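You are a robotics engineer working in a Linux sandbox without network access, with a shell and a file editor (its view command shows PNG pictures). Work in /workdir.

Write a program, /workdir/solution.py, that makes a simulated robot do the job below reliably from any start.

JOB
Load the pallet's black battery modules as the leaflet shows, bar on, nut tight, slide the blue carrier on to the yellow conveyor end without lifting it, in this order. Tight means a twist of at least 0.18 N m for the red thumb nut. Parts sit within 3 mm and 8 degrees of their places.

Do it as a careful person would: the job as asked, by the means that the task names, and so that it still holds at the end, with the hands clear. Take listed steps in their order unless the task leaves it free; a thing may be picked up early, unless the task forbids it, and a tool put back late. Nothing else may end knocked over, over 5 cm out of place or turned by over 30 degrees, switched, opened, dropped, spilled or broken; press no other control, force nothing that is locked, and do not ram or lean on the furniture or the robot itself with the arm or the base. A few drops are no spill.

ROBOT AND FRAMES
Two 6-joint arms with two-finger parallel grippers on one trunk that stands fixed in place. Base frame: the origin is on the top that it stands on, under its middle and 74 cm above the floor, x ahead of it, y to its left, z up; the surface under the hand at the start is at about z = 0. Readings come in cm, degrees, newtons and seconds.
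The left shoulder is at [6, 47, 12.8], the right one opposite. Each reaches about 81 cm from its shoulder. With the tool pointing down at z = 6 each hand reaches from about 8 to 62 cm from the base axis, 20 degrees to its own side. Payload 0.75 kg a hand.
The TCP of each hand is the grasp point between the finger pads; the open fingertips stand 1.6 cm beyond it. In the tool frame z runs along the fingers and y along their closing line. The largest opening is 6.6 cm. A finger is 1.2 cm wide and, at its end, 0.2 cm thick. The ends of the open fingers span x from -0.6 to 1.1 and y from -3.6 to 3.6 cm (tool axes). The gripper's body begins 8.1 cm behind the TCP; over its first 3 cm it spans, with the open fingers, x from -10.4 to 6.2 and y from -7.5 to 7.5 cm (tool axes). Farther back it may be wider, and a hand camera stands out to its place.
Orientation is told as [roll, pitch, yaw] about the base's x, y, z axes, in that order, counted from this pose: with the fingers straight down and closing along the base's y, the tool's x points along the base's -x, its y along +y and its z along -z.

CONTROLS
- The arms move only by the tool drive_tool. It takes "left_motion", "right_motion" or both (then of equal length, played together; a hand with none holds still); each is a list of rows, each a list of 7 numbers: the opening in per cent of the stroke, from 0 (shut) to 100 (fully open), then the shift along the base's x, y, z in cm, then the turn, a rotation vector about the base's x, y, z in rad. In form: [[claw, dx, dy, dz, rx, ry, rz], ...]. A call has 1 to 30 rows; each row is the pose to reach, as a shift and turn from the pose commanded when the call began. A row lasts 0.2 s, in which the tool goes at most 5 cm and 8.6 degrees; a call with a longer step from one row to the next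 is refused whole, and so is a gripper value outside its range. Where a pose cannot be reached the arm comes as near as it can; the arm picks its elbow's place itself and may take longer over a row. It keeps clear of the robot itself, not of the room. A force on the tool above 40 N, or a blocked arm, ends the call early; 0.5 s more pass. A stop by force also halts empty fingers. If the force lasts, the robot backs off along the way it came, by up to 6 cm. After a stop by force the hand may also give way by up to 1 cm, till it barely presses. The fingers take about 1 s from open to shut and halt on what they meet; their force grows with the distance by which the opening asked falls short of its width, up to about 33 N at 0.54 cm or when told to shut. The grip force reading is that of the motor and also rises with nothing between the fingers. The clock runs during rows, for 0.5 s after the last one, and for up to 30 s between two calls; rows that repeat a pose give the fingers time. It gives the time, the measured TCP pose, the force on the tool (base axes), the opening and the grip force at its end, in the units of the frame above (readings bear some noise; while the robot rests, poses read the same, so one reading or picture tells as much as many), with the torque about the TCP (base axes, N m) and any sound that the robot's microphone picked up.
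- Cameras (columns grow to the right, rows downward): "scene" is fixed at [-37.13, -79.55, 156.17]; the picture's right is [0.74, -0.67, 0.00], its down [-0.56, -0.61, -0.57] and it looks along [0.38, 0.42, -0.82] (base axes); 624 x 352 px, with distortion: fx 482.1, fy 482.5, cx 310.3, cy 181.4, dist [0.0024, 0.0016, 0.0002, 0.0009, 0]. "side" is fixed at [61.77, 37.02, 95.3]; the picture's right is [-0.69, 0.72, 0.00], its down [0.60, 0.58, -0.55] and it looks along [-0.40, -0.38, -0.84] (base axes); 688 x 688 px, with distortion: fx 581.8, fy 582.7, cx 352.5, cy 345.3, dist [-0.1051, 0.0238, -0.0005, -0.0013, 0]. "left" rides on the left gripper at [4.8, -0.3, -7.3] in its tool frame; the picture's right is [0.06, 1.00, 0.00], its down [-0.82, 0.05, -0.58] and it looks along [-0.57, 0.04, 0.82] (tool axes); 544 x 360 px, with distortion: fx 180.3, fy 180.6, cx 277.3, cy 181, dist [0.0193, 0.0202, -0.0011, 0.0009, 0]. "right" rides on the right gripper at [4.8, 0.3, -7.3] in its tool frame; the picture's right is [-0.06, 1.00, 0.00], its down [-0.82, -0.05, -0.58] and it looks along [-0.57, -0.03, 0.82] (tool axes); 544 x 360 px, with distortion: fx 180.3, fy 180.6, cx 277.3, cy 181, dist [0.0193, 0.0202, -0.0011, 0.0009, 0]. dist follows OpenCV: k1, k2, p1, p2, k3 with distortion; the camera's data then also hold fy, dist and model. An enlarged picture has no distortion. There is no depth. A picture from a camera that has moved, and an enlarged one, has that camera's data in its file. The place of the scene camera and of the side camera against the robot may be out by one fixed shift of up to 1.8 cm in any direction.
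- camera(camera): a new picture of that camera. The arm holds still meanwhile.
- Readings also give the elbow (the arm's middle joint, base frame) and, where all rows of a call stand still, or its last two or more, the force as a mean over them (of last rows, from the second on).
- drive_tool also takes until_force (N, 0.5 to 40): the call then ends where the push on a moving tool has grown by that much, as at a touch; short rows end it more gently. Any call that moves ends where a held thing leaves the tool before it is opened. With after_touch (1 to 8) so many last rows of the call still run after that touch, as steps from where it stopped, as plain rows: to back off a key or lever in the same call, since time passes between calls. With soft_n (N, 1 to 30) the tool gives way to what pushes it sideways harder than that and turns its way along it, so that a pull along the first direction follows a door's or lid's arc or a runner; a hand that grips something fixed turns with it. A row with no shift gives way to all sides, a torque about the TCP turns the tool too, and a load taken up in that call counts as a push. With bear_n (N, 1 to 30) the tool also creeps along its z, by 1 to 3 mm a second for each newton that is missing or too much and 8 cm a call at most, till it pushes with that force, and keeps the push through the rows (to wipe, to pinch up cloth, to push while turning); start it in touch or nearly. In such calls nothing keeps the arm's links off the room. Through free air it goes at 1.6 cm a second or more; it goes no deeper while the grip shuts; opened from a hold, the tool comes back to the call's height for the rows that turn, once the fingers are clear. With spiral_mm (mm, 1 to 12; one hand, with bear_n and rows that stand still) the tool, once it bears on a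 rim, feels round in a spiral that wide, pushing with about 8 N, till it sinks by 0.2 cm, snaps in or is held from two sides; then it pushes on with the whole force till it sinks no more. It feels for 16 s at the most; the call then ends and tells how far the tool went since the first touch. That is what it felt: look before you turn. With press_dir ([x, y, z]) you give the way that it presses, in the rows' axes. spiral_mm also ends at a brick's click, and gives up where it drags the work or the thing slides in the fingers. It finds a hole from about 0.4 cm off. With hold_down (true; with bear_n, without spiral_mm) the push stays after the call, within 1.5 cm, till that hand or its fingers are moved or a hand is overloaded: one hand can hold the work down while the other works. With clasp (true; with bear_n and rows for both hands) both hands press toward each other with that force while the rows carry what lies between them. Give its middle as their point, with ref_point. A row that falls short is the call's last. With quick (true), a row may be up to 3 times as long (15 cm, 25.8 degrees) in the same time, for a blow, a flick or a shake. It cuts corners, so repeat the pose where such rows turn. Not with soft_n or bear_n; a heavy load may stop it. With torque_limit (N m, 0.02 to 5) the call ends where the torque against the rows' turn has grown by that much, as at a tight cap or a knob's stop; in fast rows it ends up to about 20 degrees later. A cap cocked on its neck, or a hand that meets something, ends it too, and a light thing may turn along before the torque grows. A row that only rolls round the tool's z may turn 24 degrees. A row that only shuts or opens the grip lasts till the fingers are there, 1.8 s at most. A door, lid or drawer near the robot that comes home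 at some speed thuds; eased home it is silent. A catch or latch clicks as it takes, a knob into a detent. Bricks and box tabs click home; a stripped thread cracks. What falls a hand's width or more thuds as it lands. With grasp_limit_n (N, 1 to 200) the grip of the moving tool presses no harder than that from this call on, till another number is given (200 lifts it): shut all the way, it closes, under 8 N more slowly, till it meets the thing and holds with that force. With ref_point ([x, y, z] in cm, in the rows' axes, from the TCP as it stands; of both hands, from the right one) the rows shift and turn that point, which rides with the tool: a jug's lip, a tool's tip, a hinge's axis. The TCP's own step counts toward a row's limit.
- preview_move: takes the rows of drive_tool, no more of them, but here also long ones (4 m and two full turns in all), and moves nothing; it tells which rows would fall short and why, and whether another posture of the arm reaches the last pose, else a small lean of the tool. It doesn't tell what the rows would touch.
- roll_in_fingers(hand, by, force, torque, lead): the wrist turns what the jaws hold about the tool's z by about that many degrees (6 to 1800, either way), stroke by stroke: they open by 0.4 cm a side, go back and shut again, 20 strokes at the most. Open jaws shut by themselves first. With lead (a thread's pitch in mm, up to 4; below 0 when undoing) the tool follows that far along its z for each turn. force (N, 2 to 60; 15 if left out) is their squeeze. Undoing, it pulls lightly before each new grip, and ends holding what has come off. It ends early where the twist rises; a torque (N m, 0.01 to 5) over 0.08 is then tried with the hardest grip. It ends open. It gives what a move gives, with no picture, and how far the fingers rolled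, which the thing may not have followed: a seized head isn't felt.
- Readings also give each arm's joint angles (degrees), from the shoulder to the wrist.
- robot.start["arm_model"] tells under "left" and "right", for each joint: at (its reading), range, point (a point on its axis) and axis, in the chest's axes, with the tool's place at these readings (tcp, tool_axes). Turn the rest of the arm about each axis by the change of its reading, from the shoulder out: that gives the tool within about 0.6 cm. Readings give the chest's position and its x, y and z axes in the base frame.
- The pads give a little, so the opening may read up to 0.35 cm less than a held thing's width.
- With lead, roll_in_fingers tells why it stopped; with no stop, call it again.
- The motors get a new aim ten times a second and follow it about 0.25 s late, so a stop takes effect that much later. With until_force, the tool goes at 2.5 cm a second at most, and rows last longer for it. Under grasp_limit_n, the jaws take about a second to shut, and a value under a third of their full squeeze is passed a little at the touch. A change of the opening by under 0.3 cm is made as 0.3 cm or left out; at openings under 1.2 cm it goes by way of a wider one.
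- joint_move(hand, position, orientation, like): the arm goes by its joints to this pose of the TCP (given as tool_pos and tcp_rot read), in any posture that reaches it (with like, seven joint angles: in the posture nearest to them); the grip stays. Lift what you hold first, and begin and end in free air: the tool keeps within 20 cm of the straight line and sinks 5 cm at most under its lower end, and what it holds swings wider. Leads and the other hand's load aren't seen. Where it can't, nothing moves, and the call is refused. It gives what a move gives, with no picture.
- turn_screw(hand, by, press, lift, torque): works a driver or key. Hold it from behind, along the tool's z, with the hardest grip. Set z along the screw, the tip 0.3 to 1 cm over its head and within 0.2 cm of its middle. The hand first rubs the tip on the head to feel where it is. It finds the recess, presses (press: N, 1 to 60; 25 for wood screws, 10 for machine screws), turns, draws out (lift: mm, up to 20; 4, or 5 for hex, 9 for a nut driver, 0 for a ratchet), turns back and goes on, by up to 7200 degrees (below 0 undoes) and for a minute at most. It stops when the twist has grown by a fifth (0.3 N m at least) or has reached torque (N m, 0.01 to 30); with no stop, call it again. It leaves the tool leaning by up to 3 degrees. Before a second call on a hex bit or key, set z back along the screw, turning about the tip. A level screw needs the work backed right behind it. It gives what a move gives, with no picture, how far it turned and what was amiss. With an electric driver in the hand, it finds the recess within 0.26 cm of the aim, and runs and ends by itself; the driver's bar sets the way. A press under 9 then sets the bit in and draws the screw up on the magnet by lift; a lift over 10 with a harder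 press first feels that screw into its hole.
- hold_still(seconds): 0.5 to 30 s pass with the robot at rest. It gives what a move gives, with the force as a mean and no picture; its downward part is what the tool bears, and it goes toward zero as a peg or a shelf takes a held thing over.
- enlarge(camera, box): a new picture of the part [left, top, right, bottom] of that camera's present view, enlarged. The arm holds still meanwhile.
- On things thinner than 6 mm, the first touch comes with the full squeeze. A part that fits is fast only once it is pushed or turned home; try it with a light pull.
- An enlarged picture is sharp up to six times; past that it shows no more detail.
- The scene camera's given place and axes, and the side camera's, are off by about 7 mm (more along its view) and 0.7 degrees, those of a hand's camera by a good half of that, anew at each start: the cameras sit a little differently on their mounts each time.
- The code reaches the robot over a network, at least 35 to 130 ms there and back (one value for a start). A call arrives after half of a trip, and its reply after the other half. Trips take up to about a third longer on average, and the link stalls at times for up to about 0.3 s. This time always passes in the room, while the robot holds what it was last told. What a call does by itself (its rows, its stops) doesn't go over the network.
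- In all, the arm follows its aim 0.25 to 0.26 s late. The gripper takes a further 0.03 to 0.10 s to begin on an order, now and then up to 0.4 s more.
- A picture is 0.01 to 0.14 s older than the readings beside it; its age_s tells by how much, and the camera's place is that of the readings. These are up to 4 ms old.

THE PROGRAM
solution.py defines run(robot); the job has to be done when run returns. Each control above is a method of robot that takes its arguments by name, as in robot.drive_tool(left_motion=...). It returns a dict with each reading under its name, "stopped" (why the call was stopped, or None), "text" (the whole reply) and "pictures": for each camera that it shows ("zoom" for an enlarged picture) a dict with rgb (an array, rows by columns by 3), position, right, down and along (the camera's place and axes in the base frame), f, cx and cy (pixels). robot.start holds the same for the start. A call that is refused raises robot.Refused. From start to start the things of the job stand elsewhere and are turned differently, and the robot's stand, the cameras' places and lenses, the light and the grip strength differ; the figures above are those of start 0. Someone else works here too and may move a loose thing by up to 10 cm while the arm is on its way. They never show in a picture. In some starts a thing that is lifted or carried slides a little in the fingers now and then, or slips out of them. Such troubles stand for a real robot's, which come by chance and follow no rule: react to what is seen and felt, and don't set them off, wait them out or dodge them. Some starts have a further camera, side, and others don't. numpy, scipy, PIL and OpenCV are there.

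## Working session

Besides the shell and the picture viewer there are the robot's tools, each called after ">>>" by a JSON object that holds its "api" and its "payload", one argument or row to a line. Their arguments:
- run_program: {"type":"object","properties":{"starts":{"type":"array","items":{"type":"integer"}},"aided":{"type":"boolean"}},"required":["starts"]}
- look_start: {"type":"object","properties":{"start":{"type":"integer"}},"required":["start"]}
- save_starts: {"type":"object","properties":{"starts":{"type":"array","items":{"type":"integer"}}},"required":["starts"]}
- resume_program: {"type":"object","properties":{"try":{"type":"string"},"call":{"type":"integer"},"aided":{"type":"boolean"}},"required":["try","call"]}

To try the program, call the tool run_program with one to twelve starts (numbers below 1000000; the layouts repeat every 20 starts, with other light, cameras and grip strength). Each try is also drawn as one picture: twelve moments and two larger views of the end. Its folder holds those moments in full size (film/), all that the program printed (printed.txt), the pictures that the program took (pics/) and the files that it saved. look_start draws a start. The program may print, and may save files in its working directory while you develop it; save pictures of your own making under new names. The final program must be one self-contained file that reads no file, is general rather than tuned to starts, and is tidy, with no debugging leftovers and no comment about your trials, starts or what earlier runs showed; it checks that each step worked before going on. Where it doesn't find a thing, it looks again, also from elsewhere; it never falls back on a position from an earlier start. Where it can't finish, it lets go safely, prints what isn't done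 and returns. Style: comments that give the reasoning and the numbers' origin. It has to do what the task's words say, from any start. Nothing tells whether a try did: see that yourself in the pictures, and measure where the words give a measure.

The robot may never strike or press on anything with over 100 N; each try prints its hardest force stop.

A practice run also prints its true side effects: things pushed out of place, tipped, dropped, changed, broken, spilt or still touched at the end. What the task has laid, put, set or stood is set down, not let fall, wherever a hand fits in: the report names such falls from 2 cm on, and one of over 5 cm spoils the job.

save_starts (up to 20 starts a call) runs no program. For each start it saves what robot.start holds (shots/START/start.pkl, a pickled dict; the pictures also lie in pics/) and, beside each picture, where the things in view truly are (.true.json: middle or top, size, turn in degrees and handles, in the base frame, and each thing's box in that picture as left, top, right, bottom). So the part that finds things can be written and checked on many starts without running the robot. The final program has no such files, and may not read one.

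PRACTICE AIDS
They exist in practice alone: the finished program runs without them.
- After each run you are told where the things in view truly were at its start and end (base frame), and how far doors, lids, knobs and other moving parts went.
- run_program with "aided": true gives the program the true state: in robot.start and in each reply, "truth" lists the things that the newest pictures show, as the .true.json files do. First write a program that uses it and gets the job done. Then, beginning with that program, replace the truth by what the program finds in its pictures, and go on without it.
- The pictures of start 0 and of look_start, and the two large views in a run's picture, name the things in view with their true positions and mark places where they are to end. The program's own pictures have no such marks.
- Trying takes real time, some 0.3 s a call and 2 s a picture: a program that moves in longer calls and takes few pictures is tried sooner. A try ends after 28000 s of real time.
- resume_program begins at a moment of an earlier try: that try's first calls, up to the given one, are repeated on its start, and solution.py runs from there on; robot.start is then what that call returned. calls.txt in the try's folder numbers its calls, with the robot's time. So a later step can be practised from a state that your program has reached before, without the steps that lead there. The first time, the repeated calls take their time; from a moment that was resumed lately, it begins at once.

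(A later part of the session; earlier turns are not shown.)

```bash
cd /workdir; cat src/e_cell.py src/f_handler.py
```

```text
# ---------------------------------------------------------------------------------------------
# The work cell: what stands where, and how the hands get about in it

class Cell:
    FREE_Z = RIM_Z + STUD_TOP + TIP_Z + 2.0     # at this height an empty hand clears everything
    # Places from which a hand looks at the carrier to calibrate itself: cm back toward the
    # shoulder, cm aside, height, lean, roll and twist. They differ in every joint.
    STANCES = [(6, 0, 29, 12, 0, 0), (2, 6, 22, 4, -10, 40), (20, 0, 23, 28, 0, 0),
               (3, -6, 23, 16, 12, -25), (0, 0, 22, 0, 0, 10), (10, 5, 27, 20, -12, 25),
               (8, -4, 25, 10, 6, -10)]

    def __init__(self, robot):
        self.robot = robot
        self.arms = self.left, self.right = Arm(robot, "left"), Arm(robot, "right")
        self.carrier = None
        self.module, self.fallen, self.bar, self.nut = Module(), Fallen(), Bar(), Nut()
        self.loaded = []        # numbers of the filled pockets

    def seat(self, pocket, carrier=None):
        return (self.carrier if carrier is None else carrier) @ frame(place=(*POCKETS[pocket], SEAT_Z))

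    def cylinders(self):
        """All that stands up from the bench, as (pose of the top, radius, length)."""
        modules = self.module.loose + [self.seat(pocket) for pocket in self.loaded]
        post = (raised(self.carrier, STUD_TOP), POST_R, STUD_TOP + POCKET_DEPTH)
        return [post] + [(module, MODULE_R, MODULE_H) for module in modules]

    def pillars(self, but):
        """What a hand has to keep clear of, as (x, y, radius, top), but for the thing at a pose."""
        rails = [(*at(self.carrier, (x, y, 0))[:2], 1.0, RAIL_Z)
                 for x in (-RAIL_X, RAIL_X) for y in np.arange(-48, 16, 1.5)]
        return np.array(rails + [(0, 0, MAST_R, 10)] + [
            (*top[:2, 3], radius, top[2, 3]) for top, radius, _ in self.cylinders() if apart(top, but) > 1.5])

    def park(self, arm):
        """Fold an arm up in front of its own shoulder, out of the other's way."""
        home = frame(DOWN, arm.points[1] * [1, 1, 0] + (19, -6 * arm.sign, 27))
        if apart(arm.pose, home) > 3:
            self.travel(arm, home, self.FREE_Z)

    def travel(self, arm, goal, height):
        """Straight up to the height, across, and straight down to the goal, as far as the reach allows."""
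        def above(pose):
            high = raised(pose, max(height - pose[2, 3], 0))
            return high if arm.stretch(high) < 60.4 else arm.drawn_in(high)

        if arm.unsure:
            arm.move(above(arm.pose), pressing=True)
            arm.renew_command()
        arm.move(*[above(pose) for pose in (arm.pose, goal) if pose[2, 3] < height - 0.3], goal)

    def go(self, arm, goal, height=FREE_Z):
        self.park(self.right if arm is self.left else self.left)
        self.travel(arm, goal, height)

    def nearer(self, pose):
        """Both arms, the one nearer to a pose first."""
        return sorted(self.arms, key=lambda arm: norm(pose[:3, 3] - arm.points[1]))

    def look_down(self, arm, middle, reach):
        """A picture from above of a strip along a pose's y, `reach` to either side of it.

        The fingers leave a band free whose middle lies 11 degrees off the tool's z, toward them.
        """
        yaw = arm.sign * ((arm.sign * heading(middle) + 127) % 180 - 127)
        if not arm.held:
            arm.opening = STROKE
        for lean in (0, 6, 12, 18, 24):
            axes, sight = tool_axes(yaw, lean), -tool_axes(yaw, lean + 11)[:, 2]
            camera = middle[:3, 3] + sight * (37.3 - middle[2, 3]) / sight[2]
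            pose = frame(axes, camera - axes @ arm.mount[:3, 3])
            if arm.reaches(pose):
                break
        self.go(arm, arm.drawn_in(pose))
        return arm.look(at(middle, rectangle(7, reach, 0, (2, 2), 1)[:, :3]), widest=400)

    def stance(self, arm, point, back, aside, height, lean=0, roll=0, twist=0):
        """A pose from which the hand's camera faces a point."""
        out = unit((point - arm.points[1]) * [1, 1, 0])
        place = point * [1, 1, 0] - back * out + aside * arm.sign * np.cross(out, UP) + height * UP
        yaw = np.degrees(np.arctan2(out[1], out[0])) - arm.sign * twist
        yaw = arm.sign * np.clip(arm.sign * yaw, -120, 45)
        axes = about_z(yaw) @ rot([np.radians(-roll * arm.sign), 0, 0]) @ tool_axes(0, lean)
        return arm.drawn_in(frame(axes, place))

    def overviews(self, arm, bearings):
        """Whole pictures of the bench: from high up by a hand, then by the fixed cameras."""
        for bearing in bearings:
            point = arm.points[1] + about_z(-arm.sign * bearing)[:, 0] * 32
            self.go(arm, self.stance(arm, point, 0, 0, 32, 15))
            yield arm.look()
        self.park(arm)
        for name in ("side", "scene"):
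            if name in self.robot.start["pictures"]:
                picture = self.robot.camera(camera=name)["pictures"][name]
                yield View(picture, told_pose(picture))

    def patches(self, arm, bearings, colour, height, least):
        """Poses of the patches of a colour that have at least that area, from view after view."""
        for view in self.overviews(arm, bearings):
            for area, outline in blobs(view, (35, 0, height), 70, colour)[:3]:
                pose = long_axis_pose(outline, height)
                if area > least and any(norm(pose[:2, 3] - a.points[1, :2]) < 62 for a in self.arms):
                    yield pose

    def sight_carrier(self, arm, guess, stance, reach):
        """Fit the carrier's rims as an uncalibrated arm sees them; None if they aren't there."""
        try:
            self.go(arm, self.stance(arm, guess[:3, 3], *stance))
        except Mishap:
            return None
        view = arm.look(at(guess, rectangle(*PLATE, 0, (3, 5), 1)[:, :3]), margin=10 + 3 * reach)
        # Up to 6 degrees of error in the camera's aim make the carrier look 12 % nearer or farther.
        starts = scan(view, guess, rim_edges(20), reach, 8, range(-9, 10, 3),
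                      np.linspace(0.88, 1.12, 7), top=4)
        fit = best_of(track(view, start, spread(2, 2, 5, 5), rim_edges(40), widths=(6, 5, 4, 3, 3, 2, 2, 1.5))
                      for start in starts)
        if fit.share < 0.5 or fit.count < 180:
            return None
        return arm, arm.q, inv(view.pose) @ fit.pose, fit.weight

    def sight_fingers(self, arm):
        """The tool's pose in the camera's frame, from the fingertips; None if they don't show."""
        edges = finger_edges(arm.width)
        view = arm.look(at(arm.pose, edges[:, :3]), past_fingers=False)
        fit = track(view, arm.pose, spread(0.4, 0.4, 0.7, 0.7), edges,
                    widths=(30, 20, 12, 8, 5, 3, 2, 2))
        return inv(view.pose) @ fit.pose if fit.share > 0.6 else None

    def get_ready(self):
        """Find the carrier, and calibrate both arms on it."""
        for arm in self.arms:
            self.park(arm)
        for patch in self.patches(self.left, (65, 85, 40), is_blue, RIM_Z - 1, 60):
            guess = frame(place=(*patch[:2, 3], RIM_Z))     # the conveyor runs across the bench
            first = self.nearer(guess)[0]
            sight = self.sight_carrier(first, guess, self.STANCES[0], 9)
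            if sight:
                break
        else:
            raise Trouble("the carrier isn't to be seen")
        sights, fingers = [sight], {}
        self.carrier, _ = calibrate([first], sights, fingers, guess)
        for arm in sorted(self.arms, key=lambda arm: arm is not first):
            for stance in self.STANCES[arm is first:]:
                known = [sight for sight in sights if sight[0] is arm]
                if len(known) >= 5 and arm in fingers:
                    break
                sight = self.sight_carrier(arm, self.carrier, stance, 3 if known else 6)
                if sight:
                    sights.append(sight)
                    if arm not in fingers and (seen := self.sight_fingers(arm)) is not None:
                        fingers[arm] = seen
                    self.carrier, misfit = calibrate(self.arms, sights, fingers, self.carrier)
            if sum(sight[0] is arm for sight in sights) < 3:
                raise Trouble(f"the {arm.side} hand's camera doesn't make out the carrier")
        print(f"Calibrated on {len(sights)} pictures, with a misfit of {misfit:.1f} sigma.")

    def see_carrier(self, view, hiding=()):
        """The carrier's pose as this view has it, or None. It may have rolled along the conveyor."""
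        cov = spread(0.3, 0.15, 0.3, 0.5)
        edges = unhidden(view, self.carrier, rim_edges(60), self.cylinders() + list(hiding))
        edges = edges[view.shows(at(self.carrier, edges[:, :3]))]
        if len(edges) < 30:
            return None
        starts = [self.carrier] + scan(view, self.carrier, edges, 2.5, 12, top=2)
        fit = best_of(track(view, start, cov, edges, widths=(4, 3, 2, 2, 1.5)) for start in starts)
        if fit.share < 0.5 or fit.count < 25:
            return None
        self.carrier = frame(about_z(heading(fit.pose)), (*fit.pose[:2, 3], RIM_Z))
        return fit.pose

    def see_stud(self, arm):
        """Correct the carrier's place by the end of its stud; False if that isn't near its place."""
        end = raised(self.carrier, STUD_TOP)
        view = arm.look(at(end, circle(UP * 0, 1.5, 8, 1)[:, :3]))
        flat = circle(UP * 0, STUD_FLAT, 48, 1)
        sketch = np.vstack([flat, circle(UP * (STUD_FLAT - STUD_R), STUD_R, 48, 1)])
        images = [view.grey, -view.grey]        # bright steel may glare or look dull
        for start in scan(view, end, sketch, 0.8, 45, top=2, images=images):
            fit = track(view, start, spread(0.1, 0.03, 0.1, 0.1), flat, widths=(4, 3, 3), images=images)
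            if fit.count > 0.72 * len(flat):
                self.carrier = frame(self.carrier[:3, :3], (*fit.pose[:2, 3], RIM_Z))
                return True
        return False

    def find_again(self):
        """Find the carrier anew from above, by its lids or its empty pockets; gives the picture."""
        empty = [pocket for pocket in range(len(POCKETS)) if pocket not in self.loaded]
        by_lids = len(empty) <= len(self.loaded)
        pockets, height, radius, side = ((self.loaded, SEAT_Z + LID_Z, LID_R, -1) if by_lids
                                         else (empty, 0, RIM_IN, 1))
        rings = np.vstack([circle((*POCKETS[pocket], height), radius, 32, side) for pocket in pockets])
        for along in (0, -10, 10):
            middle = self.carrier @ frame(place=(0, along, 0))
            view = self.look_down(self.nearer(middle)[0], raised(middle, height), 14)
            images = self.module.images(view) if by_lids else [view.grey]
            fit = best_of(track(view, start, spread(0.5, 0.3, 0.3, 1), rings, widths=(4, 3, 2, 2), images=images)
                          for start in scan(view, middle, rings, 11, 9, images=images))
            if fit.count > 0.5 * len(rings):
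                self.carrier = frame(self.carrier[:3, :3], (*fit.pose[:2, 3], RIM_Z))
                return view
        raise Trouble("the carrier is no longer to be seen")


# ---------------------------------------------------------------------------------------------
# Finding, taking and carrying a part

class Handler(Cell):
    HOVER = 1.5             # a carried part waits this far above its place for the last look

    def note(self, part, view, middle, reach):
        """Bring the list of loose parts up to date with what a view shows round a pose.

        A module's lip looks like the lid of a nearer one, so on a line of sight the lowest counts.
        """
        seen, eye = [], view.pose[:3, 3]
        seats = [self.seat(pocket) for pocket in self.loaded]
        taken = {self.module: seats,
                 self.fallen: [raised(top, -MODULE_H / 2) for top in seats + self.module.loose],
                 self.nut: [], self.bar: []}[part]
        for top in sorted(part.tops):
            plane = frame(place=(*middle[:2, 3], top))
            for pose in part.spot(view, plane, reach, part.STANDING, part.turns, top=12):
                sight = unit(pose[:3, 3] - eye)
                # Only the carrier bears a thing above the tray; a nut on the stud isn't loose.
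                borne = top <= TRAY_TOP or 1 < apart(pose, self.carrier) < PLATE[1]
                if borne and all(norm(np.cross(sight, other[:3, 3] - eye)) > MODULE_R for other in seen + taken):
                    seen.append(part.standing(view, pose))
        if part is self.module:
            part.loose = seen + [old for old in part.loose if all(apart(old, new) > 4 for new in seen)]
        elif seen:
            part.loose = seen if part is self.fallen else seen[:1]
        return seen

    def hints(self, part):
        """Poses where a whole picture suggests such a part."""
        if part is self.module:
            yield from self.patches(self.left, (35, 0, 70), is_brown, 5, 80)
        elif part is self.nut:
            yield from self.patches(self.right, (15, 50, -15), is_red, part.tops[0], 2.5)
        else:
            plane = frame(place=(35, -20, part.tops[0]))
            for view in self.overviews(self.right, (30, 60, 0)):
                yield from scan(view, plane, part.sketch(), 32, 4, part.turns, top=2)

    def missing(self, part):
        return (len(POCKETS) - len(self.loaded) if part is self.module else 1) - len(part.loose)

    def look_for(self, part, place, steps):
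        """Look down at a place, and at these steps from it, until no part is missing."""
        reach = 9 if part in (self.bar, self.nut) else 16
        for step in steps:
            if self.missing(part) <= 0:
                break
            middle = frame(place[:3, :3], (*at(place, (*step, 0))[:2], part.tops[0]))
            self.note(part, self.look_down(self.nearer(middle)[0], middle, min(reach, 15)), middle, reach)

    def survey(self, part):
        for place in list(part.lost):
            self.search(part, place)
        for place in () if part.loose else self.hints(part):
            self.look_for(part, place, [(0, 0), (-5, 0), (5, 0)] if part is self.module else [(0, 0)])
            if part.loose:
                return
            if part is self.module:
                self.search(part, place)
        if not part.loose:
            raise Trouble(f"no {part.name} is to be seen")

    def search(self, part, place):
        """Look round the place where a part went missing: it may have been moved, or have fallen."""
        ring = [(0, 0), (-11, 0), (11, 0), (0, -15), (0, 15)]
        place = frame(place=place[:3, 3])
        self.look_for(part, place, ring)
        for _ in range(5 if part is self.module else 0):
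            self.fallen.loose = []
            if self.missing(part) > 0:
                self.look_for(self.fallen, place, ring)
            lying = next(filter(self.stand_up, self.fallen.loose), None)
            if lying is None:
                break
            self.look_for(part, lying, ring[:1])
        # One that can't be got at now may lie free once its neighbours are loaded.
        others = [old for old in part.lost if apart(old, place) > 5]
        part.lost = others + [place] if self.missing(part) > 0 else []

    def toward_lid(self, lying):
        """A fallen module's pose with y toward its lid, from a look at each end; None if in doubt."""
        ends, warmth = [lying, lying @ frame(about_z(180))], []
        for end in ends:
            beyond = end @ frame(place=(0, -16, 0))
            warmth.append(self.fallen.brass(self.look_down(self.nearer(beyond)[0], beyond, 21), end))
        # Both ends mirror the ground, but the foot always looks warmer by 0.17 or more.
        return ends[np.argmax(warmth)] if np.ptp(warmth) > 0.1 else None

    def stand_up(self, lying):
        """Tip a fallen module on to its foot, or roll it to where that can be done; else False.

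        In a pinch of 5 N it turns between the pads, so the hand can stay upright.
        """
        part, lying = self.fallen, self.toward_lid(lying)
        if lying is None:
            return False
        for arm, lean, yaw in product(self.nearer(lying), (0, 12, -12), (90, -90)):
            axes = tool_axes(yaw, lean)
            if all(map(arm.reaches, part.arc(lying, axes, 1.5, 0))):
                break
        else:
            return False
        view, pillars = self.look_down(arm, lying, 12), self.pillars(lying)
        for pose in part.spot(view, lying, 1.5, part.STANDING)[:1]:
            lying = part.standing(view, pose)
        pillars = np.vstack([pillars, *pallet_edge(view, lying)])
        for side, drag, pinch in product((0, -1, 1), (0, 2.5, 5), (1.5, 3)):
            arc = part.arc(lying @ frame(place=(3 * side, 0, 0)), axes, pinch, drag)
            way = part.sweep(lying, axes, side) if side else arc
            if (clearance(arc[-1][None, :3, 3] * [1, 1, 0], pillars) > MODULE_R + 0.7
                    and all(self.room(part, pose, pillars) > -0.2 for pose in arc + way)):
                break
        else:
            return False
        arm.opening = part.opening
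        self.go(arm, raised(way[0], 4))
        arm.move(way[0], speed=0.5, until_force=15)
        arm.settle(way[0], within=0.2)
        if not side:
            arm.grip(part.width - SQUEEZE, force=5)
        if side or arm.holds(part.width):
            arm.move(*way[1:], speed=1.2, pressing=True)
            arm.move(arm.pose, pressing=True)
        arm.grip(part.opening)
        arm.move(raised(arm.pose, 5), speed=2)
        return True

    def carry_height(self, part, source, target):
        """Height for a part's top at which it clears all that stands near its way."""
        way = np.linspace(source[:2, 3], target[:2, 3], 60)
        tops = [top for x, y, radius, top in self.pillars(source)
                if norm(way - (x, y), axis=1).min() < radius + part.radius + 1.5]
        if part is not self.module:     # the fingers' tips hang nearly as low as these flat parts
            tops.append(RIM_Z + STUD_TOP)
        return max(tops + [RIM_Z]) + 1.8 + part.height

    def room(self, part, tool, pillars):
        near = pillars[norm(pillars[:, :2] - tool[:2, 3], axis=1) < 20]
        return clearance(at(tool, gripper_points(part.opening)), near) if len(near) else 9.0

    def plan(self, arm, part, source, target):
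        """The grip with most room at both ends and the target's turn for it; None if out of reach."""
        pillars, height = self.pillars(source), self.carry_height(part, source, target)
        options = []
        for cost, grip in part.grips(source):
            for turned in (target @ frame(about_z(turn)) for turn in part.symmetry):
                ends = [source @ grip, turned @ grip]
                highs = [raised(end, height - pose[2, 3]) for end, pose in zip(ends, (source, turned))]
                if all(arm.may_reach(pose) for pose in ends + highs):
                    room = min(self.room(part, end, pillars) for end in ends)
                    twist = sum(abs(heading(end) + 40 * arm.sign) for end in ends)
                    strain = max(max(map(arm.stretch, highs)) - 58, 0)      # leave reach for corrections
                    if room > 0.2:
                        options.append((cost + 3 * max(0.9 - room, 0) + 0.002 * twist + 0.4 * strain,
                                        grip, turned, ends + highs))
        for _, grip, turned, poses in sorted(options, key=lambda option: option[0]):
            if all(map(arm.reaches, poses)):
                return grip, turned
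        return None

    def bench_place(self, part):
        """A free spot that both arms reach, between the mast and the conveyor."""
        x = min((MAST_R + self.carrier[0, 3] - RAIL_X) / 2 + 2, 15)
        spots = [frame(place=(x, y, part.height)) for y in (-3, -5, -1, -7, 1, 3)]
        others = self.module.loose + self.fallen.loose
        return max(spots, key=lambda spot: min([apart(spot, other) for other in others] + [13]))

    def take(self, arm, part, source, grip):
        """Look at a part from just above, and grasp it; False if it stands otherwise than planned."""
        depth = -at(grip, (0, 0, TIP_Z))[2]
        arm.opening = part.opening
        self.go(arm, raised(source @ grip, depth + 2.2))
        view = arm.look(at(source, circle(UP * 0, 8 if part is self.module else 4, 12, 1)[:, :3]), margin=0)
        seen = self.note(part, view, source, 11 if part is self.module else 3)
        part.loose = [other for other in part.loose if other is not source]
        seen = [pose for pose in seen if norm(gap(source, pose)[:3]) < 1.2]
        if not seen:
            if self.missing(part) > 0:
                raise Mishap("it is no longer where it was")
            return False
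        found = min((seen[0] @ frame(about_z(turn)) for turn in part.symmetry),
                    key=lambda pose: norm(gap(source, pose)[3:]))
        if part is self.nut:
            found = frame(source[:3, :3], found[:3, 3])
        tool = found @ grip
        if norm(gap(source, found)[3:]) > np.radians(8) or self.room(part, tool, self.pillars(found)) < 0.1:
            return False
        part.loose = [other for other in part.loose if other is not seen[0]]
        arm.move(raised(tool, depth + 0.7), tool, speed=2.5)
        arm.settle(tool, within=0.2 if part is self.module else 0.1)
        in_hand = inv(arm.pose) @ found
        arm.grip(part.width - SQUEEZE)
        if not arm.holds(part.width):
            raise Mishap("the fingers missed it")
        arm.held, arm.in_hand, part.source = part, in_hand, found
        return True

    def see_held(self, arm, points=np.zeros((0, 3))):
        """A picture of the held part and of these points; brings arm.in_hand up to date.

        Between two pads a part slides along them, or swings about their closing line.
        """
        part, expected = arm.held, arm.pose @ arm.in_hand
        view = arm.look(np.vstack([at(expected, part.span()), points]), widest=part.widest)
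        for swing in (0, 15, -15):
            guess = arm.pose @ frame(rot([0, np.radians(swing), 0])) @ arm.in_hand
            seen = part.spot(view, guess, 2, part.HELD, part.held_turns, np.linspace(0.8, 1.1, 7))
            if seen:
                arm.in_hand = inv(arm.pose) @ seen[0]
                break
        return view

    def carry(self, arm, goal):
        """Carry the held part over everything in between to above a pose, and look at it there."""
        source = arm.pose @ arm.in_hand
        height = self.carry_height(arm.held, source, goal)
        above = arm.holding(raised(goal, height - goal[2, 3]))
        self.go(arm, above, above[2, 3])
        self.see_held(arm)

    def let_go(self, arm):
        """Ease the push first, or the hand would spring on when the fingers open."""
        part = arm.held
        arm.move(arm.pose, pressing=True)
        arm.grip(part.opening)
        arm.move(raised(arm.pose, part.depths[0] + 1.5), speed=2.5)

    def set_down(self, arm, spot):
        """Stand the held part on the bench."""
        part = arm.held
        self.carry(arm, spot)
        arm.move(arm.holding(raised(spot, self.HOVER)))
        arm.press(arm.holding(spot), 5)
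        spot = levelled(arm.pose @ arm.in_hand)
        self.let_go(arm)
        part.loose.append(spot)

    def put_aside(self, arm):
        """Free a hand: a module is stood on the bench, turned as it is; the others go back."""
        part, turn = arm.held, levelled(arm.pose @ arm.in_hand)[:3, :3]
        self.set_down(arm, frame(turn, self.bench_place(part)[:3, 3]) if part is self.module else part.source)

    def recover(self, arm, part):
        """After a mishap, free the hand and see how things stand."""
        if arm.held:
            self.put_aside(arm)
            self.find_again()
        else:
            arm.grip(part.opening)
            self.search(part, arm.pose)

    def fetch(self, part, on_carrier, fit):
        """Bring a part to its place on the carrier and have fit(arm, place) put it in.

        One arm takes it all the way if it can; else it changes hands on the bench.
        """
        arm, troubled = self.left, False
        for _ in range(12):
            try:
                if troubled:
                    self.recover(arm, part)
                    troubled = False
                if not part.loose:
                    self.survey(part)
                target, bench = self.carrier @ frame(place=on_carrier), self.bench_place(part)
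                source = min(part.loose, key=lambda pose: (pose[2, 3] > part.height + 2, apart(pose, target)))
                near, far = self.nearer(target)
                for arm, goal in (near, target), (far, target), (far, bench), (near, bench):
                    if plan := self.plan(arm, part, source, goal):
                        break
                else:
                    raise Trouble(f"a {part.name} stands where no hand can take it")
                if self.take(arm, part, source, plan[0]):
                    (fit if goal is target else self.set_down)(arm, plan[1])
                    if goal is target:
                        return
            except Mishap as mishap:
                print(f"The {part.name}: {mishap}.")
                troubled = True
        raise Trouble(f"the {part.name} couldn't be brought to its place")
```

```bash
cd /workdir; cat src/g_job.py; cat dev/shim.py
```

```text
# ---------------------------------------------------------------------------------------------
# The job

class Job(Handler):
    TWIST = 0.26            # N m: well over the 0.18 asked for, and under the 0.33 at which the pads slip
    STROKE_END = 150        # degrees: the wrist turns from minus this to plus this, of its 175

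    def insert_module(self, pocket, arm, seat):
        """Aim the module's foot at the pocket, both seen in one picture, and press it home."""
        self.carry(arm, seat)
        for _ in range(3):
            tool = arm.holding(seat)
            if not arm.may_reach(tool) or self.room(self.module, tool, self.pillars(seat)) < 0:
                raise Mishap("it sits askew in the fingers")
            arm.move(arm.holding(raised(seat, POCKET_DEPTH + self.HOVER)), speed=3)
            view = self.see_held(arm, at(seat, circle(-UP * SEAT_Z, 7, 8, 1)[:, :3]))
            carrier = self.see_carrier(view, [(arm.pose @ arm.in_hand, MODULE_R, MODULE_H)])
            if carrier is None:
                raise Mishap("its pocket isn't where it was")
            seat = self.seat(pocket, carrier)
            arm.settle(arm.holding(raised(seat, POCKET_DEPTH + 0.6)), at(arm.in_hand, -UP * MODULE_H), 0.12)
            arm.press(arm.holding(seat), 7)
            self.see_held(arm)
            # On the rim it would stand 1.4 cm or more too high.
            if abs((arm.pose @ arm.in_hand)[2, 3] - seat[2, 3]) < 0.5:
                self.let_go(arm)
                self.loaded.append(pocket)
                return
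        raise Mishap("it won't go into its pocket")

    def check_module(self, pocket, view):
        """Strike a module off as loaded unless this view, or one from elsewhere, shows it seated."""
        part, seat = self.module, self.seat(pocket)
        seen = part.spot(view, seat, 1.5, part.STANDING)
        for step in (0, 0, 0), (-3, 5, 0):
            if seen and norm(gap(seat, seen[0])[:3]) < 0.6 and abs(heading(inv(seat) @ seen[0])) < 6:
                return
            view = self.look_down(self.nearer(seat)[0], seat @ frame(place=step), 8)
            seen = part.spot(view, seat, 1.5, part.STANDING)
        self.loaded.remove(pocket)
        self.search(part, seat)

    def load_modules(self):
        """Fill the pockets, then look at all of them; what is amiss is taken and put in again."""
        for _ in range(3):
            for pocket, (x, y) in enumerate(POCKETS):
                if pocket not in self.loaded:
                    self.fetch(self.module, (x, y, SEAT_Z), partial(self.insert_module, pocket))
            view, self.module.loose = self.find_again(), []
            for pocket in range(len(POCKETS)):
                self.check_module(pocket, view)
            if len(self.loaded) == len(POCKETS):
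                return
        raise Trouble("the modules don't all sit as the leaflet shows")

    def aim_at_stud(self, arm, place, aside, aheads):
        """Hold the part so far beside and ahead of the stud that it is seen; gives the place, corrected."""
        on_carrier = inv(self.carrier) @ place
        forward = about_z(heading(arm.holding(place)))[:, 0]
        for ahead in aheads:
            self.carry(arm, frame(place=ahead * forward + (aside, 0, 0)) @ place)
            if self.see_stud(arm):
                return self.carrier @ on_carrier
        raise Mishap("the stud isn't where it was")

    def lay_bar(self, arm, place):
        """The hole clears the stud by 2.5 mm a side; then the post's chamfer leads it home."""
        over = STUD_TOP - SEAT_Z
        for force in (9, 13, 17):
            place = self.aim_at_stud(arm, place, -5.2, (0.5, -0.7, 2.0))
            arm.move(arm.holding(raised(place, over + self.HOVER)), speed=2)
            arm.settle(arm.holding(raised(place, over + 0.7)), arm.in_hand[:3, 3], 0.12)
            arm.press(arm.holding(place), force)
            self.see_held(arm)
            # On the chamfer it would lie 0.65 cm or more too high.
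            if abs((arm.pose @ arm.in_hand)[2, 3] - place[2, 3]) < 0.35:
                self.let_go(arm)
                return
        raise Mishap("it won't go over the post")

    def fit_bar(self):
        self.fetch(self.bar, (0, 0, SEAT_Z + BAR_T), self.lay_bar)

    def start_nut(self, arm, place):
        """Slip the nut over the stud as far as its thread, and screw it down."""
        for force in (6, 8, 10):
            place = self.aim_at_stud(arm, place, 0, (1.8, 3.0, 4.2))
            arm.move(arm.holding(raised(place, 0.8)), speed=1.5)
            arm.settle(arm.holding(raised(place, 0.45)), at(arm.in_hand, -UP * NUT_H), 0.05)
            arm.press(arm.holding(raised(place, -NUT_FREE)), force)
            self.see_held(arm)
            nut = arm.pose @ arm.in_hand
            if nut[2, 3] < place[2, 3] - NUT_FREE / 2 and apart(nut, place) < 0.4:
                try:
                    return self.tighten(arm, nut)
                finally:
                    arm.grip(self.nut.opening)
                    arm.move(raised(arm.pose, 4), speed=2.5)
                    arm.roll(-arm.wrist)
        raise Mishap("it won't go over the stud")

    def see_nut(self, arm, nut):
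        view = arm.look(at(nut, circle(UP * 0, 2.4, 8, 1)[:, :3]))
        seen = self.nut.spot(view, levelled(nut), 1.2, self.nut.STANDING, scales=(0.92, 1, 1.08))
        if not seen:
            raise Mishap("it isn't on the stud")
        return levelled(seen[0])

    def pull_tight(self, arm, friction):
        """Turn the seated nut on in small steps; gives the greatest twist beyond the joint's friction."""
        best, readings = 0, [0]
        while best < self.TWIST and len(readings) < 14 and arm.wrist < 168:
            arm.roll(5)                     # the twist grows by about 0.01 N m a degree
            readings.append(arm.twist - friction)
            best = max(best, np.mean(readings[-2:]))    # two readings halve the noise
            if readings[-1] < best - 0.1:
                break                       # the pads have slipped over a lobe
        return best

    def tighten(self, arm, nut):
        """Run the held nut down by strokes of the wrist, each centred anew, and pull it tight."""
        part, friction, pulls = self.nut, [0.05], []
        seated = RIM_Z + SEAT_Z + BAR_T + NUT_H
        for _ in range(18):                 # its 8 mm of M8 thread take 8 strokes
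            low = nut[2, 3] < seated + 0.45
            if arm.roll(self.STROKE_END - arm.wrist, torque_limit=0.12):
                friction.append(arm.twist)
            elif low:
                pulls.append(self.pull_tight(arm, np.median(friction)))
            else:
                arm.roll(-40)               # it binds far above the bar: ease it, and go on
            arm.move(arm.pose, pressing=True)
            arm.grip(part.opening)
            arm.move(raised(arm.pose, 1))   # so that the fingertips don't sweep the bar round
            # A weak grip slips short of the twist aimed at; then twice 0.19 N m has to do.
            if pulls and (pulls[-1] > self.TWIST - 0.04 or sum(pull > 0.19 for pull in pulls) > 1):
                if self.see_nut(arm, nut)[2, 3] > seated + 0.35:
                    break
                print(f"The nut is down on the bar, and tight with {max(pulls):.2f} N m.")
                return
            arm.roll(-self.STROKE_END - arm.wrist)
            nut = self.see_nut(arm, nut)
            tool = frame(tool_axes(heading(arm.pose)), nut[:3, 3] + UP * (TIP_Z - part.depths[0]))
            arm.settle(tool, within=0.13)
            arm.grip(part.width - SQUEEZE)
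            # Until the thread has caught, the nut has to be pushed on to it; then the hand only
            # follows it, by the 1 mm that a stroke takes it down.
            if nut[2, 3] > seated + 0.6:
                arm.press(arm.pose, 5)
            else:
                arm.move(raised(arm.pose, -0.1), pressing=True)
        raise Trouble("the nut doesn't come tight on the bar")

    def fit_nut(self):
        self.fetch(self.nut, (0, 0, STUD_TOP + NUT_H), self.start_nut)

    def find_end(self, arm):
        """The carrier's place at the yellow stop, looked for down the conveyor."""
        for along in (-2.5, -1.7, -3.3):
            middle = self.carrier @ frame(place=(0, along * PLATE[1], STOP_Z - RIM_Z))
            view = self.look_down(arm, middle, 22)
            for _, outline in blobs(view, middle[:3, 3], 28, is_yellow)[:3]:
                x, y = ((outline - middle[:2, 3]) @ middle[:2, :2]).T
                # Only the stop lies between the rails. Its back is the edge that nothing mirrors.
                across = y[abs(x) < 5]
                back = across[across < across.min(initial=99) + 0.6]
                if len(back) > 25 and view.shows(at(middle, [(0, back.min() - 1, 0)])).all():
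                    return middle @ frame(place=(0, back.mean() + STOP_T + PLATE[1], RIM_Z - STOP_Z))
        raise Trouble("the yellow end isn't to be seen")

    def follow_nut(self, arm):
        """Find the clamped carrier from above, by the nut on its axis."""
        for along in (0, -10, 10):
            top = self.carrier @ frame(place=(0, along, SEAT_Z + BAR_T + NUT_H))
            seen = self.nut.spot(self.look_down(arm, top, 11), top, 11, self.nut.STANDING)
            if seen:
                self.carrier = frame(self.carrier[:3, :3], (*seen[0][:2, 3], RIM_Z))
                return
        raise Trouble("the loaded carrier isn't to be seen")

    def send_off(self):
        """Hold the carrier by its bar and walk it up to the stop, at the height where it stands."""
        arm = self.right
        end = self.find_end(arm)
        # Across the bar between the two leading pairs of modules, the fingertips just above them.
        grip = frame(tool_axes(90), (0, (POCKETS[0][1] + POCKETS[1][1]) / 2, SEAT_Z + 0.25 + TIP_Z))
        for _ in range(4):
            self.follow_nut(arm)
            if at(inv(end), self.carrier[:3, 3])[1] < 0.4:
                print("The carrier stands on the yellow end, against the stop.")
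                return
            tool, arm.opening = self.carrier @ grip, STROKE
            self.go(arm, raised(tool, 2))
            arm.move(tool, speed=1.5)
            arm.settle(tool, within=0.15)
            arm.grip(BAR_W - SQUEEZE)
            if arm.holds(BAR_W):
                in_hand = inv(arm.pose) @ self.carrier
                # 5 cm a second; the last cm at half that, and 0.8 cm of the soft joints' give more.
                for short, speed in (1.0, 1.0), (-0.8, 0.4):
                    arm.move(end @ frame(place=(0, short, -0.1)) @ inv(in_hand), speed=speed, pressing=True)
                self.carrier = frame(end[:3, :3], (*(arm.pose @ in_hand)[:2, 3], RIM_Z))
            arm.grip(STROKE)
            arm.move(raised(arm.pose, 3), speed=1.5)
        raise Trouble("the carrier doesn't stay at the stop")

    def withdraw(self):
        """Set down what a hand still holds, and take both hands clear."""
        for arm in self.arms:
            if arm.held:
                self.put_aside(arm)
        for arm in self.arms:
            arm.grip(max(arm.opening, min(arm.width + 0.9, STROKE)))
            self.park(arm)


def run(robot):
    job = Job(robot)
    steps = [("finding the carrier", job.get_ready), ("loading the modules", job.load_modules),
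             ("putting the bar on", job.fit_bar), ("tightening the nut", job.fit_nut),
             ("sliding the carrier", job.send_off)]
    for number, (_, step) in enumerate(steps):
        try:
            step()
        except (Trouble, Mishap, robot.Refused) as trouble:
            print(f"Stopped: {trouble}. Not done: {', '.join(name for name, _ in steps[number:])}.")
            break
    try:
        job.withdraw()
    except (Mishap, robot.Refused) as trouble:
        print(f"The hands couldn't be taken clear: {trouble}.")


# ======================= DEV SHIM =======================
import pickle, traceback, functools
np.set_printoptions(precision=2, suppress=True, linewidth=200)
LOG, CALLS, TRUTH, VIEWS = [], [], [], []
def say(*a): LOG.append(f"[{len(CALLS):3d}] " + " ".join(str(x) for x in a))
def P(p): return "None" if p is None else f"{p[:3,3]} h{heading(p):.1f} t{tilt(p):.1f}"
def true(name, near):
    c = [t for t in TRUTH if name in t["name"]]
    if not c: return ""
    t = min(c, key=lambda t: norm(np.array(t["centre"]) - near))
    return f"| err {near - np.array(t['centre'])} trueyaw {t['yaw']+90:.0f} tilt {t['tilt']}"
class Rec:
    def __init__(s, robot):
        s.r, s.start, s.Refused = robot, robot.start, robot.Refused
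    def __getattr__(s, name):
        def call(**k):
            try: rep = getattr(s.r, name)(**k)
            except s.Refused as e:
                CALLS.append((name, k, str(e))); say("REFUSED", name, e); raise
            CALLS.append((name, k, dict(rep)))
            th = rep.get("truth")
            if th is not None and rep.get("pictures"): TRUTH[:] = th
            if rep.get("stopped"): say("STOPPED", name, rep["stopped"])
            txt = rep.get("text", "")
            for ln in txt.split("\n"):
                if False and not ln.startswith(("left_", "right_", "chest", "truth", "t:")) or "sound" in ln.lower() or "heard" in ln.lower(): say("   text:", ln[:300])
            return rep
        return call
def wrap(cls, name, fmt):
    if not hasattr(cls, name): return
    f = getattr(cls, name)
    @functools.wraps(f)
    def g(s, *a, **k):
        FITS.clear()
        r = f(s, *a, **k)
        try:
            m = fmt(s, r, *a, **k)
            if m: say(name, m)
        except Exception as e: say(name, "fmt error", repr(e))
        return r
    setattr(cls, name, g)
FITS = []
_track = track
def track(view, expected, cov, edges, *a, **k):
    f = _track(view, expected, cov, edges, *a, **k); FITS.append(f); KEEP and VIEWS.append((len(CALLS), view, f, edges)); return f
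def FS(): return " ".join(f"{f.count}/{f.share:.2f}" for f in FITS[:8])
def mv(s, r, *w, **k):
    e = gap(w[-1], s.pose)
    return f"{s.side[0]} t={s.reply['t']:.0f} to {P(w[-1])} err {e[:3]} {np.degrees(norm(e[3:])):.1f}deg F{np.array(s.reply[s.side+'_ft_force'])} w{s.width}"
wrap(Arm, "move", mv)
wrap(Arm, "roll", lambda s, r, d, **k: f"{d:.0f} t={s.reply['t']:.0f} wrist {s.wrist:.0f} F{np.array(s.reply[s.side+'_ft_force'])} T{s.reply[s.side+'_torque'][2]} w{s.width}")
wrap(Arm, "renew_command", lambda s, r: f"{s.side[0]} unsure {s.unsure} slack {np.degrees(s.slack)}")
wrap(Arm, "grip", lambda s, r, o, **k: f"{s.side[0]} {o:.1f} -> {s.width} f{s.reply[s.side+'_finger_force']}")
wrap(Cell, "sight_carrier", lambda s, r, arm, *a: FS() + " " + (P(arm.pose @ arm.mount @ r[2]) if r else "None"))
wrap(Cell, "sight_fingers", lambda s, r, arm: FS() + (f" {gap(np.eye(4), arm.told_mount @ r)}" if r is not None else " None"))
wrap(Cell, "get_ready", lambda s, r: P(s.carrier) + true("carrier", s.carrier[:3,3] + (0,0,3.3)) + "".join(f"\n   {np.degrees(a.offset)} {gap(a.told_mount, a.mount)[:3]} {np.degrees(gap(a.told_mount, a.mount)[3:])}" for a in s.arms))
wrap(Cell, "see_carrier", lambda s, r, *a, **k: FS() + " " + P(r) + (true("carrier", r[:3,3] + (0,0,3.3)) if r is not None else ""))
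NAMES = {"fallen module": "module", "module": "module", "bar": "hold-down bar", "nut": "nut"}
def tr(part, m): return true(NAMES[part.name], at(m, (0, 0, -part.height / 2 * (part.name != "fallen module"))))
wrap(Handler, "note", lambda s, r, part, *a, **k: part.name + " " + FS() + "".join("\n        " + P(m) + tr(part, m) for m in r))
_sh = Handler.see_held
def see_held(s, arm, *a, **k):
    ih = arm.in_hand; FITS.clear()
    v = _sh(s, arm, *a, **k)
    g = gap(ih, arm.in_hand); p = arm.pose @ arm.in_hand
    say("see_held", arm.held.name, FS(), "None" if ih is arm.in_hand else P(p) + f" inhand {arm.in_hand[:3,3]} d{g[:3]} {np.degrees(g[3:]).round(1)}", tr(arm.held, p))
    return v
Handler.see_held = see_held
wrap(Cell, "see_stud", lambda s, r, *a, **k: FS() + f" {r} " + P(s.carrier) + true("carrier", s.carrier[:3,3] + (0,0,3.3)))
wrap(Cell, "find_again", lambda s, r, *a, **k: FS() + " " + P(s.carrier) + true("carrier", s.carrier[:3,3] + (0,0,3.3)))
wrap(Job, "follow_nut", lambda s, r, *a, **k: FS() + " " + P(s.carrier) + true("carrier", s.carrier[:3,3] + (0,0,3.3)))
wrap(Job, "see_nut", lambda s, r, *a, **k: FS() + " " + P(r) + tr(s.nut, r))
wrap(Fallen, "brass", lambda s, r, *a: f"{r:.2f}")
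wrap(Handler, "stand_up", lambda s, r, *a: str(r))
wrap(Job, "find_end", lambda s, r, *a, **k: FS() + " " + P(r))
wrap(Job, "check_module", lambda s, r, p, v: FS() + f" {p} {p in s.loaded}")
_print = print
def print(*a): say("PRINT", *a); _print(*a)
_run = run
KEEP = True
def run(robot, save=True):
    global KEEP; KEEP = not save
    try: _run(Rec(robot))
    except Exception: say(traceback.format_exc()); print(traceback.format_exc()[-900:])
    if save:
        open("log.txt", "w").write("\n".join(LOG) + "\n")
        pickle.dump((dict(robot.start), CALLS), open("calls.pkl", "wb"))
```

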